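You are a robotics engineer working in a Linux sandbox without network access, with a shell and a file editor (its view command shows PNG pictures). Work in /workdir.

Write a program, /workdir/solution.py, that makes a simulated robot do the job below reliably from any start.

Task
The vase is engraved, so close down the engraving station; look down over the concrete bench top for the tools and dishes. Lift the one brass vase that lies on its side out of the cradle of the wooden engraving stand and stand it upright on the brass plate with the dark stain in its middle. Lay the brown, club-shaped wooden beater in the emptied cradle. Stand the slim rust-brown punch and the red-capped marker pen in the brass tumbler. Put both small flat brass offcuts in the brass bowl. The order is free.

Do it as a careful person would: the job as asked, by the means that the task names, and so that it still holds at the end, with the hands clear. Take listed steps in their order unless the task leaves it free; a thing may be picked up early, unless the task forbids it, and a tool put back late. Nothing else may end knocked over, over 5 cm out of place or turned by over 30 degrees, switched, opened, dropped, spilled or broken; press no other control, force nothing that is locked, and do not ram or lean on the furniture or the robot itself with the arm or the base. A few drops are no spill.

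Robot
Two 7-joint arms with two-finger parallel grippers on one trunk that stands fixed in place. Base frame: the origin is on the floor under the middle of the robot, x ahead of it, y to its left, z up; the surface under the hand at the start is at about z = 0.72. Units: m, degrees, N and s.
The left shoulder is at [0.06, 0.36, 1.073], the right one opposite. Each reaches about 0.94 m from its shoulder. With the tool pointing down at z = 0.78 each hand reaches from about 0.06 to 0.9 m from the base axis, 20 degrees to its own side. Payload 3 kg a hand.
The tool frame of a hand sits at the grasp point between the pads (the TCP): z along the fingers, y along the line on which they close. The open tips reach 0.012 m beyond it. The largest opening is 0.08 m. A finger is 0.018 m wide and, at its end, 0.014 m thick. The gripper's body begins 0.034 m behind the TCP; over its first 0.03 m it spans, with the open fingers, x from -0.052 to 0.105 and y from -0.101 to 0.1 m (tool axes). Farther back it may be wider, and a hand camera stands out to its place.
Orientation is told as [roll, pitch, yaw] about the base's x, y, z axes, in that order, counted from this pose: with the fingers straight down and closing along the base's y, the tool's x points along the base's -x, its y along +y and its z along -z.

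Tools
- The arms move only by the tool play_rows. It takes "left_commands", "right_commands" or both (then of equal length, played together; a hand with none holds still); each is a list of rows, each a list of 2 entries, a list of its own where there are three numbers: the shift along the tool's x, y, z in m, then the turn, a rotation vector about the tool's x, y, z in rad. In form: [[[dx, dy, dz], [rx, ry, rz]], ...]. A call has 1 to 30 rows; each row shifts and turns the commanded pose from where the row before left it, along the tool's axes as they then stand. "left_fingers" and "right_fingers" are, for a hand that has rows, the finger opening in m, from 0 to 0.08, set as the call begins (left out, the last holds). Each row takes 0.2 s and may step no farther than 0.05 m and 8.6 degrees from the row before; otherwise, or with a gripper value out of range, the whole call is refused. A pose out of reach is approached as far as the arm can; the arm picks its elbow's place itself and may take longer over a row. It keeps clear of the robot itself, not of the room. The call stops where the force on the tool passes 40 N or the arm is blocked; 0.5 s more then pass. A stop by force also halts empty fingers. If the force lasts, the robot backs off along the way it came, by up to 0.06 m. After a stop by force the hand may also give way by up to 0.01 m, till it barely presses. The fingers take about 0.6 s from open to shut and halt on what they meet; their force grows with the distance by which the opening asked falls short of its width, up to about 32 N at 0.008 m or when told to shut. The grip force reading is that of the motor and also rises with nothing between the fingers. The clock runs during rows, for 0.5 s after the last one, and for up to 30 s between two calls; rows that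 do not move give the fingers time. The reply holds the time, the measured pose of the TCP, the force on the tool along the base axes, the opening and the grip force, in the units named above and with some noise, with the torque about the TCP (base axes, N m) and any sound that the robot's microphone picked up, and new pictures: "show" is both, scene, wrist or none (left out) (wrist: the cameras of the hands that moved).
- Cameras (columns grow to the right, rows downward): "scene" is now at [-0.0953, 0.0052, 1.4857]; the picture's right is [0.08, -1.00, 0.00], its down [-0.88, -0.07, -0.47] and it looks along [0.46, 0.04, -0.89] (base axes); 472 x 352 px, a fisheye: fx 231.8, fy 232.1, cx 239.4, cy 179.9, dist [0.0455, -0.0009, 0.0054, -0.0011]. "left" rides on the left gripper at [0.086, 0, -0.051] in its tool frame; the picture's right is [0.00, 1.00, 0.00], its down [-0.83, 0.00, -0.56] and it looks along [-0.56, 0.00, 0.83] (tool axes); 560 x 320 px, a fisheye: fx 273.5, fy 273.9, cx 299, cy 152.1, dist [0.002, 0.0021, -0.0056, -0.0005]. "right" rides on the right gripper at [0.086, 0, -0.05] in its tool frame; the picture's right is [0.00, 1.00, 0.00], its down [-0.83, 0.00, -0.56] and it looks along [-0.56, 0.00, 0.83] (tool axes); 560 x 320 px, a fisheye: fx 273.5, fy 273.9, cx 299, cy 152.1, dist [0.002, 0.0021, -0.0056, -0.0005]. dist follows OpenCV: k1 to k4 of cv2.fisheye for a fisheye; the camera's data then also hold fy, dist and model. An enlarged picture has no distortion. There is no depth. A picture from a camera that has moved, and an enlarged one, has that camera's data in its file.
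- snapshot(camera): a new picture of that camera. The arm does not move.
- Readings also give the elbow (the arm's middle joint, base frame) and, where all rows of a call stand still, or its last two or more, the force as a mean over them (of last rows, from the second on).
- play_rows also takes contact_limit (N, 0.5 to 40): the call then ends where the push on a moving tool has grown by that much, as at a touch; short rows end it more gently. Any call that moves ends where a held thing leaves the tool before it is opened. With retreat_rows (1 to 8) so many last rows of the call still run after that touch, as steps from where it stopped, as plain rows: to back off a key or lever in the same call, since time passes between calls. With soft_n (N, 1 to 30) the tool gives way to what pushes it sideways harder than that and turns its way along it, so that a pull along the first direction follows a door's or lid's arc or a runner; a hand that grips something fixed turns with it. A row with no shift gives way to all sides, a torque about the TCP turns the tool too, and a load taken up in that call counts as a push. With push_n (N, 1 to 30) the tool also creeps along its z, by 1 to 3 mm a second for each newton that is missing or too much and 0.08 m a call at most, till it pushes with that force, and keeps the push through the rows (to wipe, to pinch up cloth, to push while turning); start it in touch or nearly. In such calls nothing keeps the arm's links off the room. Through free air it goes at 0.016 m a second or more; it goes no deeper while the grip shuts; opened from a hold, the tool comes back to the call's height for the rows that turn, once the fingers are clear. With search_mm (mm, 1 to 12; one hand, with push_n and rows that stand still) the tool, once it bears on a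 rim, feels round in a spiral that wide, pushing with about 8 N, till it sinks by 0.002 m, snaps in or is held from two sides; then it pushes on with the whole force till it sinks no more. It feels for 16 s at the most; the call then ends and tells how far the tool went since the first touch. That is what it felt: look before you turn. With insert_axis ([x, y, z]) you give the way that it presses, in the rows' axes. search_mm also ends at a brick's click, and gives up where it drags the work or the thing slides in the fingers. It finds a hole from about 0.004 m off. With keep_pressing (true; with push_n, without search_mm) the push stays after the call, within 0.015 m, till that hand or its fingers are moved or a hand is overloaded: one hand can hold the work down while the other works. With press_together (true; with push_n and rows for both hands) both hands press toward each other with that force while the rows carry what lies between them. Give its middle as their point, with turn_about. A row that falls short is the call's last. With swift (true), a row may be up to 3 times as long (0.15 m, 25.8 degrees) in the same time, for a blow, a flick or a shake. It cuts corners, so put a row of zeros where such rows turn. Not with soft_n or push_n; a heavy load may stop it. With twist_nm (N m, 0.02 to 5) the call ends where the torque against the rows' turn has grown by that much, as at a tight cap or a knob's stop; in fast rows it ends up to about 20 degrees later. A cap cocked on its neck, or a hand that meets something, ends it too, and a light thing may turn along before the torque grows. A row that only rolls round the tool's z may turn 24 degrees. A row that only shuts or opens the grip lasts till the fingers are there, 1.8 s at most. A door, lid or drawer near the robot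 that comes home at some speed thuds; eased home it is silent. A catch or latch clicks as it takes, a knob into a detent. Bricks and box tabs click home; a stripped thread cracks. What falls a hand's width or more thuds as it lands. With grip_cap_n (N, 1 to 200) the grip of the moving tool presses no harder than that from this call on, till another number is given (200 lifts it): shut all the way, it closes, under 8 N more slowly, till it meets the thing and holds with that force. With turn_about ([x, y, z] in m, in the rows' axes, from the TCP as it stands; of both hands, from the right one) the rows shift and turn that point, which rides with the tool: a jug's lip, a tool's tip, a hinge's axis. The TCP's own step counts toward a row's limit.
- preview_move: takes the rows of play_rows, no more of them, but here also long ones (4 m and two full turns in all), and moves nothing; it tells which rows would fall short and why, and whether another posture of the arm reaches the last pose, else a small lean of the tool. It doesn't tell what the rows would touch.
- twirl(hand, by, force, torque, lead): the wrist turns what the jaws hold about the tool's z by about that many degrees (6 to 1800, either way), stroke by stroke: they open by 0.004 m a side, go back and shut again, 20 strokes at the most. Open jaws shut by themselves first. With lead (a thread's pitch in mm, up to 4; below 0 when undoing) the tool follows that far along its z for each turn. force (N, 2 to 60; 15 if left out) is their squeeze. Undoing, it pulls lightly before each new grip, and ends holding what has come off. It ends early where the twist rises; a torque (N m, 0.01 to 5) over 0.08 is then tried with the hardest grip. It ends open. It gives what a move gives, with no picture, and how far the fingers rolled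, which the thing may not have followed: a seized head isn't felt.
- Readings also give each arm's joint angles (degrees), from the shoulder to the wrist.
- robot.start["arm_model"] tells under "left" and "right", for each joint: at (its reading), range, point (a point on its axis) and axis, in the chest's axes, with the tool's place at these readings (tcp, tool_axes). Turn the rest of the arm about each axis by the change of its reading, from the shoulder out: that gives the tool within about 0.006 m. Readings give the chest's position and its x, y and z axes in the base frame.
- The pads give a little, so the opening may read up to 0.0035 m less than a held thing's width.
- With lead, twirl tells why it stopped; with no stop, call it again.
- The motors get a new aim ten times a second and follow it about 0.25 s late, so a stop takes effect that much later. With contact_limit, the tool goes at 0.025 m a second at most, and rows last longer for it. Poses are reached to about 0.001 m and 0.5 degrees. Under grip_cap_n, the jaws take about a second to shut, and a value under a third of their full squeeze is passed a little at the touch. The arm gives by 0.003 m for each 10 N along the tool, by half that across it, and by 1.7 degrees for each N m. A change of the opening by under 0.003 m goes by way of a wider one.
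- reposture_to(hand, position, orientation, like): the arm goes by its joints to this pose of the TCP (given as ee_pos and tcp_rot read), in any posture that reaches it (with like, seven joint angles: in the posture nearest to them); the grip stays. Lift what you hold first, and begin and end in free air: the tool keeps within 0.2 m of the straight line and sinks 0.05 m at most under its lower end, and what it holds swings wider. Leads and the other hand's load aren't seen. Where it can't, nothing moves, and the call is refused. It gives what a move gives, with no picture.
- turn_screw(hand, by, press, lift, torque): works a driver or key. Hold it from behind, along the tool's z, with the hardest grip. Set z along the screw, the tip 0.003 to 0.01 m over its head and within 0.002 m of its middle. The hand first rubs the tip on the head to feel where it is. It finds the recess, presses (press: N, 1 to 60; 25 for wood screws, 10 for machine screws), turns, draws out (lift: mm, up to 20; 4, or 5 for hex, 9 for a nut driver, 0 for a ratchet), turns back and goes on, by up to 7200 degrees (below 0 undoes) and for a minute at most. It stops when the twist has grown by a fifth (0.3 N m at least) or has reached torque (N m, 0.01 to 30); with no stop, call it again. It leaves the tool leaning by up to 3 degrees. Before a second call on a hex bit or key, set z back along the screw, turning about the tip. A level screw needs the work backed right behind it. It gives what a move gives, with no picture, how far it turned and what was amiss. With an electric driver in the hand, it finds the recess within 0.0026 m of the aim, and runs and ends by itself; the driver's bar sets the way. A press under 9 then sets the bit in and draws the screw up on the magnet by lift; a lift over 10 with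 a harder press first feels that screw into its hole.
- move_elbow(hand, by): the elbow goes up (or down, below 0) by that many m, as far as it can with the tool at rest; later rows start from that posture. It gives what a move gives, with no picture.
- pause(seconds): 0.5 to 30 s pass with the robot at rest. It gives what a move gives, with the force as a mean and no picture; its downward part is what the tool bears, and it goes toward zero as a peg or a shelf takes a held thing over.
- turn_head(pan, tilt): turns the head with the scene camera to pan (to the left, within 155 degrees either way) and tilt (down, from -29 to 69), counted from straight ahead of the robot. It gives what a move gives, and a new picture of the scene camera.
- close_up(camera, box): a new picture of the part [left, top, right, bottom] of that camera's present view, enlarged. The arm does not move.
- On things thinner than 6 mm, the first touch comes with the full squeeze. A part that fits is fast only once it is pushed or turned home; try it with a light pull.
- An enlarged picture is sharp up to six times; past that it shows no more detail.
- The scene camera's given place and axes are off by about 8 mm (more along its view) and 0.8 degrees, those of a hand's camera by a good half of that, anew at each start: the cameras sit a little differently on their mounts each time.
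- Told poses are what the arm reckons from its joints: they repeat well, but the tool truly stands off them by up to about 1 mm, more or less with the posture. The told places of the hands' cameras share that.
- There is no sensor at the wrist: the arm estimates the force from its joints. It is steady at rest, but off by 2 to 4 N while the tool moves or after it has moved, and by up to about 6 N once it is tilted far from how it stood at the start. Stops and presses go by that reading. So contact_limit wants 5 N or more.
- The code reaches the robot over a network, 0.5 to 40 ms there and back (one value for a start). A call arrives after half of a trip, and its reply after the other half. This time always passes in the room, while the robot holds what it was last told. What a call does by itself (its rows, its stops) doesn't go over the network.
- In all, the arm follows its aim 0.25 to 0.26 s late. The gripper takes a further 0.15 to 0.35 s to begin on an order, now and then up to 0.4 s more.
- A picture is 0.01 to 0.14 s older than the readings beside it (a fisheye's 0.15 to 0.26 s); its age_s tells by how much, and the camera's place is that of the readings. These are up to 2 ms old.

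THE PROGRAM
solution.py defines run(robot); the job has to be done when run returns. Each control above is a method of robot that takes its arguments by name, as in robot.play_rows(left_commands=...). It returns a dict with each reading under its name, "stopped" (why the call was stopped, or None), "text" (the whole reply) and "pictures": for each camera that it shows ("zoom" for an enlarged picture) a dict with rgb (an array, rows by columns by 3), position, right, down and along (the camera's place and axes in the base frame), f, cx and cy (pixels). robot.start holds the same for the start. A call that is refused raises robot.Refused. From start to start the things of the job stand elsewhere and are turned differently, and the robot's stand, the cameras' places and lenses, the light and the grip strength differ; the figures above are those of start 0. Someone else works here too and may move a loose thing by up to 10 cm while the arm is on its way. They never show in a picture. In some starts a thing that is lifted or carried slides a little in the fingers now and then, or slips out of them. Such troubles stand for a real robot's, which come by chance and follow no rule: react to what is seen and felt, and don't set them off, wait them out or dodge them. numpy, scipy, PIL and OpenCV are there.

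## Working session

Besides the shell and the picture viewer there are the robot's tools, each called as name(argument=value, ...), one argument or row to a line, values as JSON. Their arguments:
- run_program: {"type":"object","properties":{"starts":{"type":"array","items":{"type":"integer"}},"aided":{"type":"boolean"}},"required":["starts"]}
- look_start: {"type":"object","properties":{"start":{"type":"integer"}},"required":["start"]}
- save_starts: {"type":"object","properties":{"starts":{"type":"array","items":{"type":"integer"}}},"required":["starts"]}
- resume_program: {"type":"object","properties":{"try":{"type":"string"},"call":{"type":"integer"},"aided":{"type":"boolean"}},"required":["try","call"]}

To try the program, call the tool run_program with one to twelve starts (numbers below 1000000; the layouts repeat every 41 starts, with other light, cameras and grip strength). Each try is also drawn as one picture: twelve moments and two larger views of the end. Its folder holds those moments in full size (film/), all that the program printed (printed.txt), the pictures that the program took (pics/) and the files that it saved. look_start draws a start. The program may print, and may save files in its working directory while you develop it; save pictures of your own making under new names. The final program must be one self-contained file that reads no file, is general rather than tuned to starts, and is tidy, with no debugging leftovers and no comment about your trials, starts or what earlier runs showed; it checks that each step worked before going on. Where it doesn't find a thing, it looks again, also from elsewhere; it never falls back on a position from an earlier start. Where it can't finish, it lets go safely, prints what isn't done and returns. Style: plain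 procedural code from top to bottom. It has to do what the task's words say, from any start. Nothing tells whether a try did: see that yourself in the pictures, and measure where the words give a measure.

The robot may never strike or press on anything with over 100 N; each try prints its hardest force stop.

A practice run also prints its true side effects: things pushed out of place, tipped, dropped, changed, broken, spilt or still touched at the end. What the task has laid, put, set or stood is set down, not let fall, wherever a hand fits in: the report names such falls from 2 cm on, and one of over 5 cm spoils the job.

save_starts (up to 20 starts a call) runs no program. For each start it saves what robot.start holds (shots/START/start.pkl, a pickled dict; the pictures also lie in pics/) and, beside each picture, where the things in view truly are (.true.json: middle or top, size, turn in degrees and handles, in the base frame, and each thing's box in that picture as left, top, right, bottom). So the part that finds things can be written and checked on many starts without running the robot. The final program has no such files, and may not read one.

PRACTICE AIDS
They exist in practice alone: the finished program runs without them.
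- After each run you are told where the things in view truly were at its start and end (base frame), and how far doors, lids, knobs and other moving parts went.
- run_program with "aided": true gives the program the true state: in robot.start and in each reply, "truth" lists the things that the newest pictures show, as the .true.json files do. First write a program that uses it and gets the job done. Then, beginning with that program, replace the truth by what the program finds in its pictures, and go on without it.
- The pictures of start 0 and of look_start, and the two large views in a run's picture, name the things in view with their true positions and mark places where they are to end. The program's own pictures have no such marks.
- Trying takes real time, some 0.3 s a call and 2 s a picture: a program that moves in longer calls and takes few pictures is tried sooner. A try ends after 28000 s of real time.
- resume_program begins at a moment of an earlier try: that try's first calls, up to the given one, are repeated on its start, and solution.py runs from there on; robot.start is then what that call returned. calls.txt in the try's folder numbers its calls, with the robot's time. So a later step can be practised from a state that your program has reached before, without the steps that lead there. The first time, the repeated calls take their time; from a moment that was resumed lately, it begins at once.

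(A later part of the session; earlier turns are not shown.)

```bash
cd /workdir && ls -la . src dev tools runs && cat src/1_head.py src/2_arm.py src/3_cam.py
```

```text
.:
total 100
drwxr-xr-x 10 agent agent  4096 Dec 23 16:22 .
drwxr-xr-x 22 root  root   4096 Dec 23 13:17 ..
drwxr-xr-x  2 agent agent  4096 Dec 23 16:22 __pycache__
drwxr-xr-x  2 agent agent  4096 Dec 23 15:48 dev
drwxr-xr-x  2 agent agent  4096 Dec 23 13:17 pics
drwxr-xr-x 27 agent agent  4096 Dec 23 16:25 runs
drwxr-xr-x 48 agent agent  4096 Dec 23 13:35 shots
-rw-r--r--  1 agent agent 51992 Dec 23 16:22 solution.py
drwxr-xr-x  2 agent agent  4096 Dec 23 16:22 src
drwxr-xr-x  3 agent agent  4096 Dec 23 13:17 start0
drwxr-xr-x  2 agent agent  4096 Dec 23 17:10 tools

dev:
total 36
drwxr-xr-x  2 agent agent 4096 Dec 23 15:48 .
drwxr-xr-x 10 agent agent 4096 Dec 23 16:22 ..
-rw-r--r--  1 agent agent 2640 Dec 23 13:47 base.py
-rw-r--r--  1 agent agent 1440 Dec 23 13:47 e1.py
-rw-r--r--  1 agent agent 1293 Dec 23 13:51 e2.py
-rw-r--r--  1 agent agent 2543 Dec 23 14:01 e3.py
-rw-r--r--  1 agent agent 1390 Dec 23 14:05 e4.py
-rw-r--r--  1 agent agent 1317 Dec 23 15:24 e5.py
-rw-r--r--  1 agent agent 2946 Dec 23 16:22 truth1.py

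runs:
total 108
drwxr-xr-x 27 agent agent 4096 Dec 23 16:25 .
drwxr-xr-x 10 agent agent 4096 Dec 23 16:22 ..
drwxr-xr-x  3 agent agent 4096 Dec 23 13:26 002_start1
drwxr-xr-x  4 agent agent 4096 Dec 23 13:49 005_start0
drwxr-xr-x  4 agent agent 4096 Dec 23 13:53 006_start0
drwxr-xr-x  4 agent agent 4096 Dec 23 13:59 007_start0
drwxr-xr-x  4 agent agent 4096 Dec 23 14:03 008_start0
drwxr-xr-x  4 agent agent 4096 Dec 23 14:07 009_start12
drwxr-xr-x  4 agent agent 4096 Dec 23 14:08 009_start13
drwxr-xr-x  4 agent agent 4096 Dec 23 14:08 009_start15
drwxr-xr-x  4 agent agent 4096 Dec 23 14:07 009_start20
drwxr-xr-x  4 agent agent 4096 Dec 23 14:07 009_start24
drwxr-xr-x  4 agent agent 4096 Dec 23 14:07 009_start27
drwxr-xr-x  4 agent agent 4096 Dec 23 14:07 009_start34
drwxr-xr-x  4 agent agent 4096 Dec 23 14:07 009_start40
drwxr-xr-x  4 agent agent 4096 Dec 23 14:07 009_start7
drwxr-xr-x  4 agent agent 4096 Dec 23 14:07 009_start8
drwxr-xr-x  4 agent agent 4096 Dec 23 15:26 010_start0
drwxr-xr-x  4 agent agent 4096 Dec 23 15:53 011_start2
drwxr-xr-x  4 agent agent 4096 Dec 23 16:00 012_start0
drwxr-xr-x  4 agent agent 4096 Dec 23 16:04 012_start2
drwxr-xr-x  4 agent agent 4096 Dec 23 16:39 013_start0
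drwxr-xr-x  4 agent agent 4096 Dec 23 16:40 013_start12
drwxr-xr-x  4 agent agent 4096 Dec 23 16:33 013_start19
drwxr-xr-x  4 agent agent 4096 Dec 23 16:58 013_start27
drwxr-xr-x  4 agent agent 4096 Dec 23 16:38 013_start40
drwxr-xr-x  4 agent agent 4096 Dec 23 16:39 013_start6

src:
total 76
drwxr-xr-x  2 agent agent  4096 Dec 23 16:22 .
drwxr-xr-x 10 agent agent  4096 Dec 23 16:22 ..
-rw-r--r--  1 agent agent   468 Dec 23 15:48 1_head.py
-rw-r--r--  1 agent agent  7138 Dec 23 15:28 2_arm.py
-rw-r--r--  1 agent agent  5701 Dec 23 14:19 3_cam.py
-rw-r--r--  1 agent agent  8757 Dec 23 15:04 4_find.py
-rw-r--r--  1 agent agent 15332 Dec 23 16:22 5_plan.py
-rw-r--r--  1 agent agent  4198 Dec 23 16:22 6_move.py
-rw-r--r--  1 agent agent  2213 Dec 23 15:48 7_look.py
-rw-r--r--  1 agent agent  5239 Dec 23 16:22 8_job.py

tools:
total 60
drwxr-xr-x  2 agent agent 4096 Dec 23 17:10 .
drwxr-xr-x 10 agent agent 4096 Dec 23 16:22 ..
-rw-r--r--  1 agent agent  802 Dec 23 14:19 cal.py
-rw-r--r--  1 agent agent  966 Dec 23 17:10 calls.py
-rw-r--r--  1 agent agent 1298 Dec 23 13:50 cam.py
-rw-r--r--  1 agent agent  823 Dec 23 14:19 data.py
-rw-r--r--  1 agent agent  743 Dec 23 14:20 find1.py
-rw-r--r--  1 agent agent  974 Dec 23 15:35 lay.py
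-rw-r--r--  1 agent agent  259 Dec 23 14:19 lib.py
-rw-r--r--  1 agent agent 1095 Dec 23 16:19 pics.py
-rw-r--r--  1 agent agent 1152 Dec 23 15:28 plan1.py
-rw-r--r--  1 agent agent 1317 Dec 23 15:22 plan2.py
-rw-r--r--  1 agent agent  948 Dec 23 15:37 plan3.py
-rw-r--r--  1 agent agent  716 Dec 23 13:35 tab.py
-rw-r--r--  1 agent agent  461 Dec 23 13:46 up.py
"""Close down the engraving station."""
import itertools

import cv2
import numpy as np
from scipy.ndimage import distance_transform_edt
from scipy.optimize import least_squares
from scipy.spatial import cKDTree
from scipy.spatial.transform import Rotation

SIDE = {'left': 1, 'right': -1}
UP = np.array([0.0, 0.0, 1.0])
BENCH = 0.72

now = {}
arms = {}
lenses = {}
mounts = {}
spots = []
concrete = {}
things = {}
rests = {}
done = []
dice = np.random.default_rng(0)


# ---------------------------------------------------------------- kinematics

def turned(axes, angles):
    return Rotation.from_euler(axes, angles, degrees=True).as_matrix()


def tool_axes(yaw, pitch):
    """Tool axes as columns, with the closing line level. Pitch turns about that line and lifts the camera."""
    angles = np.stack(np.broadcast_arrays(yaw, pitch + 180.0), -1)
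    return turned('ZY', angles.reshape(-1, 2)).reshape(angles.shape[:-1] + (3, 3))


def frames(poses):
    """TCP and tool axes of poses, each given as (x, y, z, yaw, pitch)."""
    return poses[..., :3], tool_axes(poses[..., 3], poses[..., 4])


def wrap(angle, period=360):
    return (angle + period / 2) % period - period / 2


def read_arms(start):
    """Keep each arm's joint axes in the base frame."""
    chest, axes = np.array(start['chest position']), np.array(start['chest axes'])
    for hand, model in start['arm_model'].items():
        axis = np.array(model['axis']) @ axes
        axis /= np.linalg.norm(axis, axis=1, keepdims=True)
        arms[hand] = dict(
            at=np.array(model['at']), range=np.array(model['range']), axis=axis,
            cross=np.array([np.cross(np.eye(3), a) for a in axis]),
            point=np.array(model['point']) @ axes + chest, tcp=np.array(model['tcp']) @ axes + chest,
            tool=Rotation.from_matrix((np.array(model['tool_axes']) @ axes).T).as_matrix())


def forward(hand, q):
    """TCP, tool axes, joint axes and joint points for rows of joint angles."""
    arm = arms[hand]
    angle = np.radians(np.atleast_2d(q) - arm['at'])[:, :, None, None]
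    turns = np.eye(3) + np.sin(angle) * arm['cross'] + (1 - np.cos(angle)) * (arm['cross'] @ arm['cross'])
    R, p, axes, points = np.tile(np.eye(3), (len(angle), 1, 1)), 0.0, [], []
    for j in range(7):
        axes.append(R @ arm['axis'][j])
        points.append(R @ arm['point'][j] + p)
        R = R @ turns[:, j]
        p = points[j] - R @ arm['point'][j]
    return R @ arm['tcp'] + p, R @ arm['tool'], np.stack(axes, 1), np.stack(points, 1)


def nudge(hand, q, p, R, urge):
    """The least step of the joints toward poses, plus what of the urge leaves the tool still; and the miss before it."""
    tcp, tool, axes, points = forward(hand, q)
    miss = np.c_[p - tcp, 0.25 * Rotation.from_matrix(R @ np.swapaxes(tool, 1, 2)).as_rotvec()]
    effect = np.concatenate([np.cross(axes, tcp[:, None] - points), 0.25 * axes], 2)
    rest = miss - np.einsum('nji,nj->ni', effect, urge)
    pull = np.linalg.solve(np.swapaxes(effect, 1, 2) @ effect + 1e-4 * np.eye(6), rest[..., None])
    step = np.degrees(urge + (effect @ pull)[..., 0])
    step /= np.maximum(np.abs(step).max(1, keepdims=True) / 20, 1)
    return np.clip(q + step, *arms[hand]['range'].T), np.linalg.norm(miss, axis=1)


def solve(hand, poses):
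    """Joint angles for poses, each from another random posture; and how far each misses."""
    x, y, _ = (poses[:, :3] - arms[hand]['point'][1]).T
    bearing = np.degrees(np.arctan2(y, x))
    swivel, twist = dice.uniform(-1, 1, (2, len(poses))) * dice.uniform(0, 1, len(poses)) ** 0.5 * [[100], [150]]
    q = np.tile([0.0, 30, 0, 100, 0, 70, 0], (len(poses), 1))
    q[:, 0], q[:, 2], q[:, 4] = swivel - SIDE[hand] * bearing, -swivel, twist
    q[:, 6] = wrap(SIDE[hand] * (poses[:, 3] - bearing) - twist + 45) - 45
    low, high = arms[hand]['range'].T
    p, R = frames(poses)
    for gain in [0.1] * 22 + [0] * 4:
        q, miss = nudge(hand, q, p, R, -gain * ((2 * q - low - high) / (high - low)) ** 5)
    return q, miss


def follow(hand, q, paths):
    """The joint angles that the arm takes along paths of poses when it is moved by rows; and its worst miss."""
    course, worst = [], 0
    for poses in np.swapaxes(paths, 0, 1):
        for _ in range(3):
            q, miss = nudge(hand, q, *frames(poses), 0 * q)
        course.append(q)
        worst = np.maximum(worst, miss)
    return np.stack(course, 1), worst


def levelled(hand, q):
    """The nearest joint angles at which the fingers close along a level line."""
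    for _ in range(3):
        _, R, axes, _ = forward(hand, q)
        slope = np.cross(axes, R[:, None, :, 1])[..., 2]
        q = q - np.degrees(slope * R[:, 2:, 1] / ((slope ** 2).sum(1, keepdims=True) + 0.01))
    return q


def grid(xs, ys, zs):
    return np.array(list(itertools.product(xs, ys, zs)), float)


def box_points(low, high, step):
    """Points on the faces of a box."""
    points = grid(*[np.linspace(a, b, int(np.ceil((b - a) / step)) + 1) for a, b in zip(low, high)])
    return points[(np.isclose(points, low) | np.isclose(points, high)).any(1)]


def hand_balls(opening):
    """The gripper as balls (x, y, z, radius) in the tool frame."""
    half = opening / 2
    parts = [(box_points([-0.014, -0.095, -0.096], [0.014, 0.095, -0.042], 0.018), 0.008),
             (box_points([-0.046, -0.012, -0.078], [-0.034, 0.012, -0.052], 0.014), 0.006),
             (box_points([0.080, -0.010, -0.076], [0.103, 0.010, -0.055], 0.012), 0.006),
             (grid([0.035, 0.06], [0], [-0.08]), 0.016),
             (grid([-0.005, 0.005], [-half - 0.007, half + 0.007], [0.005, -0.004]), 0.007),
             (grid([-0.005, 0.005], [-half - 0.016, half + 0.016], [-0.017, -0.028]), 0.009),
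             (grid([0], [0], [-0.14, -0.175]), 0.047),
             (grid([-0.045, 0.045], [-0.045, 0.045], [-0.125]), 0.022)]
    return np.vstack([np.c_[points, np.full(len(points), radius)] for points, radius in parts])


def placed(balls, p, R):
    """Balls of a frame, in the base frame, for each pose of that frame."""
    centres = balls[:, :3] @ np.swapaxes(R, -1, -2) + p[..., None, :]
    return np.concatenate([centres, np.broadcast_to(balls[:, 3:], centres.shape[:-1] + (1,))], -1)


def link_balls(hand, q):
    """The arm from the shoulder to the wrist as balls, for rows of joint angles."""
    p, R, axes, points = forward(hand, q)
    shoulder, elbow, wrist = points[:, 1], points[:, 3], points[:, 5]
    balls = [(shoulder + (elbow - shoulder) * t, r) for t, r in ((0.25, 0.09), (0.5, 0.08), (0.75, 0.085), (1, 0.11))]
    balls += [(elbow + (wrist - elbow) * t, 0.075) for t in (0.25, 0.45, 0.65, 0.85)]
    balls += [(wrist + axes[:, 5] * side + (elbow - wrist) * t, 0.055) for side in (-0.07, 0.07) for t in (0, 0.25)]
    balls += [(wrist, 0.062), (p - 0.21 * R[:, :, 2], 0.055), (p - 0.245 * R[:, :, 2], 0.055)]
    return np.stack([np.c_[centre, np.full(len(p), r)] for centre, r in balls], 1)


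def column_balls(hand):
    """The fixed column under a shoulder."""
    return np.array([[*(arms[hand]['point'][0] - drop * UP), r]
                     for drop, r in ((0, 0.115), (0.1, 0.1), (0.19, 0.085), (0.28, 0.1))])


def joints(hand):
    return np.array(now[hand + '_joint angles'])


def pose(hand):
    return np.array(now[hand + '_ee_pos']), turned('xyz', now[hand + '_tcp_rot']) @ tool_axes(0, 0)


def body_balls(hand):
    """One whole arm with its gripper, as it stands."""
    return np.vstack([column_balls(hand), link_balls(hand, joints(hand))[0],
                      placed(hand_balls(now[hand + '_width']), *pose(hand))])


# ------------------------------------------------------------------- cameras

def camera_frame(view, fix=None):
    """Place and axes (rows: right, down, along) of a view, with its mount's error taken out."""
    fix = mounts.get(view['camera'], np.zeros(6)) if fix is None else fix
    axes = np.array([view['right'], view['down'], view['along']])
    return view['position'] + fix[:3] @ axes, Rotation.from_rotvec(fix[3:]).as_matrix() @ axes


def project(view, points):
    """Pixels of base-frame points; what is behind the camera lands far outside the picture."""
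    eye, axes = camera_frame(view)
    x, y, z = np.moveaxis((points - eye) @ axes.T, -1, 0)
    if 'dist' in view:
        r = np.maximum(np.hypot(x, y), 1e-9)
        angle = np.minimum(np.arctan2(r, z), 1.5)
        scale = angle * np.polyval([*view['dist'][::-1], 1], angle ** 2) / r
    else:
        scale = 1 / np.maximum(z, 0.01)
    return np.stack([view['cx'] + view['f'] * x * scale, view['cy'] + view.get('fy', view['f']) * y * scale], -1)


def make_view(picture, camera):
    """A picture with its log colours and a mask of the pixels that the robot does not cover."""
    view = dict(picture, camera=camera)
    view['log'] = np.log(picture['rgb'].astype(np.float32) + 10)
    view['free'] = np.ones(picture['rgb'].shape[:2], np.uint8)
    eye, axes = camera_frame(view)
    balls = np.vstack([body_balls(hand) for hand in SIDE])
    balls = balls[(balls[:, :3] - eye) @ axes[2] > balls[:, 3] + 0.03]
    sight = balls[:, :3] - eye
    across = np.cross(sight, axes[1])
    around = np.linspace(0, 2 * np.pi, 12, endpoint=False)[:, None, None]
    rims = balls[:, :3] + (balls[:, 3:] + 0.003) * (
        np.cos(around) * unit(across) + np.sin(around) * unit(np.cross(sight, across)))
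    for rim in np.swapaxes(project(view, rims), 0, 1):
        cv2.fillConvexPoly(view['free'], np.clip(rim, -9999, 9999).astype(np.int32), 0)
    return view


def unit(v):
    return v / np.linalg.norm(v, axis=-1, keepdims=True)


def plane_points(origin, axes, half, step):
    """A grid of points on the plane of the first two axes; columns follow the first, rows the second."""
    u, v = (np.arange(-round(h / step), round(h / step) + 1) * step for h in half)
    return origin + u[None, :, None] * axes[:, 0] + v[:, None, None] * axes[:, 1]


def rectify(view, points):
    """The view's log colours at a grid of points, and where it sees them."""
    pixels = project(view, points).astype(np.float32)
    seen = cv2.remap(view['free'], pixels, None, cv2.INTER_NEAREST)
    return cv2.remap(view['log'], pixels, None, cv2.INTER_LINEAR, borderMode=cv2.BORDER_REPLICATE), seen > 0


def blur(image, sigma):
    return cv2.GaussianBlur(image, (0, 0), sigma)


def shared_spots(views, points):
    """Pairs of bench points at which two views show the same spot of texture."""
    size, slack = 16, 22
    layers = []
    for view in views:
        colours, seen = rectify(view, points)
        grey = colours.mean(2)
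        whole = cv2.erode(seen.astype(np.uint8), np.ones((2 * size + 9,) * 2), borderValue=0)
        layers.append((np.clip(blur(grey, 1) - blur(grey, 5), -0.04, 0.04), whole))
    edge = size + slack
    cells = list(itertools.product(*(range(edge, n - edge, 20) for n in points.shape[:2])))
    across, down = points[0, 1] - points[0, 0], points[1, 0] - points[0, 0]
    pairs = []
    for i, j in itertools.combinations(range(len(views)), 2):
        spots = []
        for r, c in cells:
            if not (layers[i][1][r, c] and layers[j][1][r, c]):
                continue
            fit = cv2.matchTemplate(layers[j][0][r - edge:r + edge + 1, c - edge:c + edge + 1],
                                    layers[i][0][r - size:r + size + 1, c - size:c + size + 1], cv2.TM_CCOEFF_NORMED)
            row, column = np.unravel_index(fit.argmax(), fit.shape)
            rivals = cv2.circle(fit.copy(), (int(column), int(row)), 5, -1, -1)
            if fit.max() > max(0.45, rivals.max() + 0.12) and 0 < min(row, column) and max(row, column) < 2 * slack:
                du = column + crest(*fit[row, column - 1:column + 2]) - slack
                dv = row + crest(*fit[row - 1:row + 2, column]) - slack
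                spots.append((points[r, c], points[r, c] + du * across + dv * down))
        if spots:
            pairs.append((views[i], views[j], np.array(spots)))
    return pairs


def crest(before, top, after):
    """Where the parabola through three samples peaks, from the middle one."""
    return 0.5 * (before - after) / min(before - 2 * top + after, -1e-9)


def calibrate(views):
    """Find the cameras' mount errors by making all views agree on the bench's texture."""
    cameras = sorted({view['camera'] for view in views})
    pairs = shared_spots(views, plane_points(np.array([0.48, 0, BENCH]), np.eye(3), (0.32, 0.75), 0.0015))
    spread = np.tile([0.005] * 3 + [0.008] * 3, len(cameras))

    def on_bench(view, spots, fixes):
        eye, axes = camera_frame(view)
        rays = (spots - eye) @ axes.T
        eye, axes = camera_frame(view, fixes[cameras.index(view['camera'])])
        rays = rays @ axes
        return (eye + rays * (BENCH - eye[2]) / rays[:, 2:])[:, :2]

    def misfit(x):
        fixes = (x * spread).reshape(-1, 6)
        gaps = [(on_bench(a, s[:, 0], fixes) - on_bench(b, s[:, 1], fixes)).ravel() for a, b, s in pairs]
        return np.concatenate(gaps + [x * 0.0006]) / 0.0006

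    x = least_squares(misfit, np.zeros(len(spread)), loss='soft_l1').x
    x = least_squares(misfit, x, loss='cauchy').x
    agreeing = (np.abs(misfit(x)[:-len(x)]) < 2).sum() // 2
    mounts.update(zip(cameras, (x * spread).reshape(-1, 6)))
    return agreeing, pairs
```

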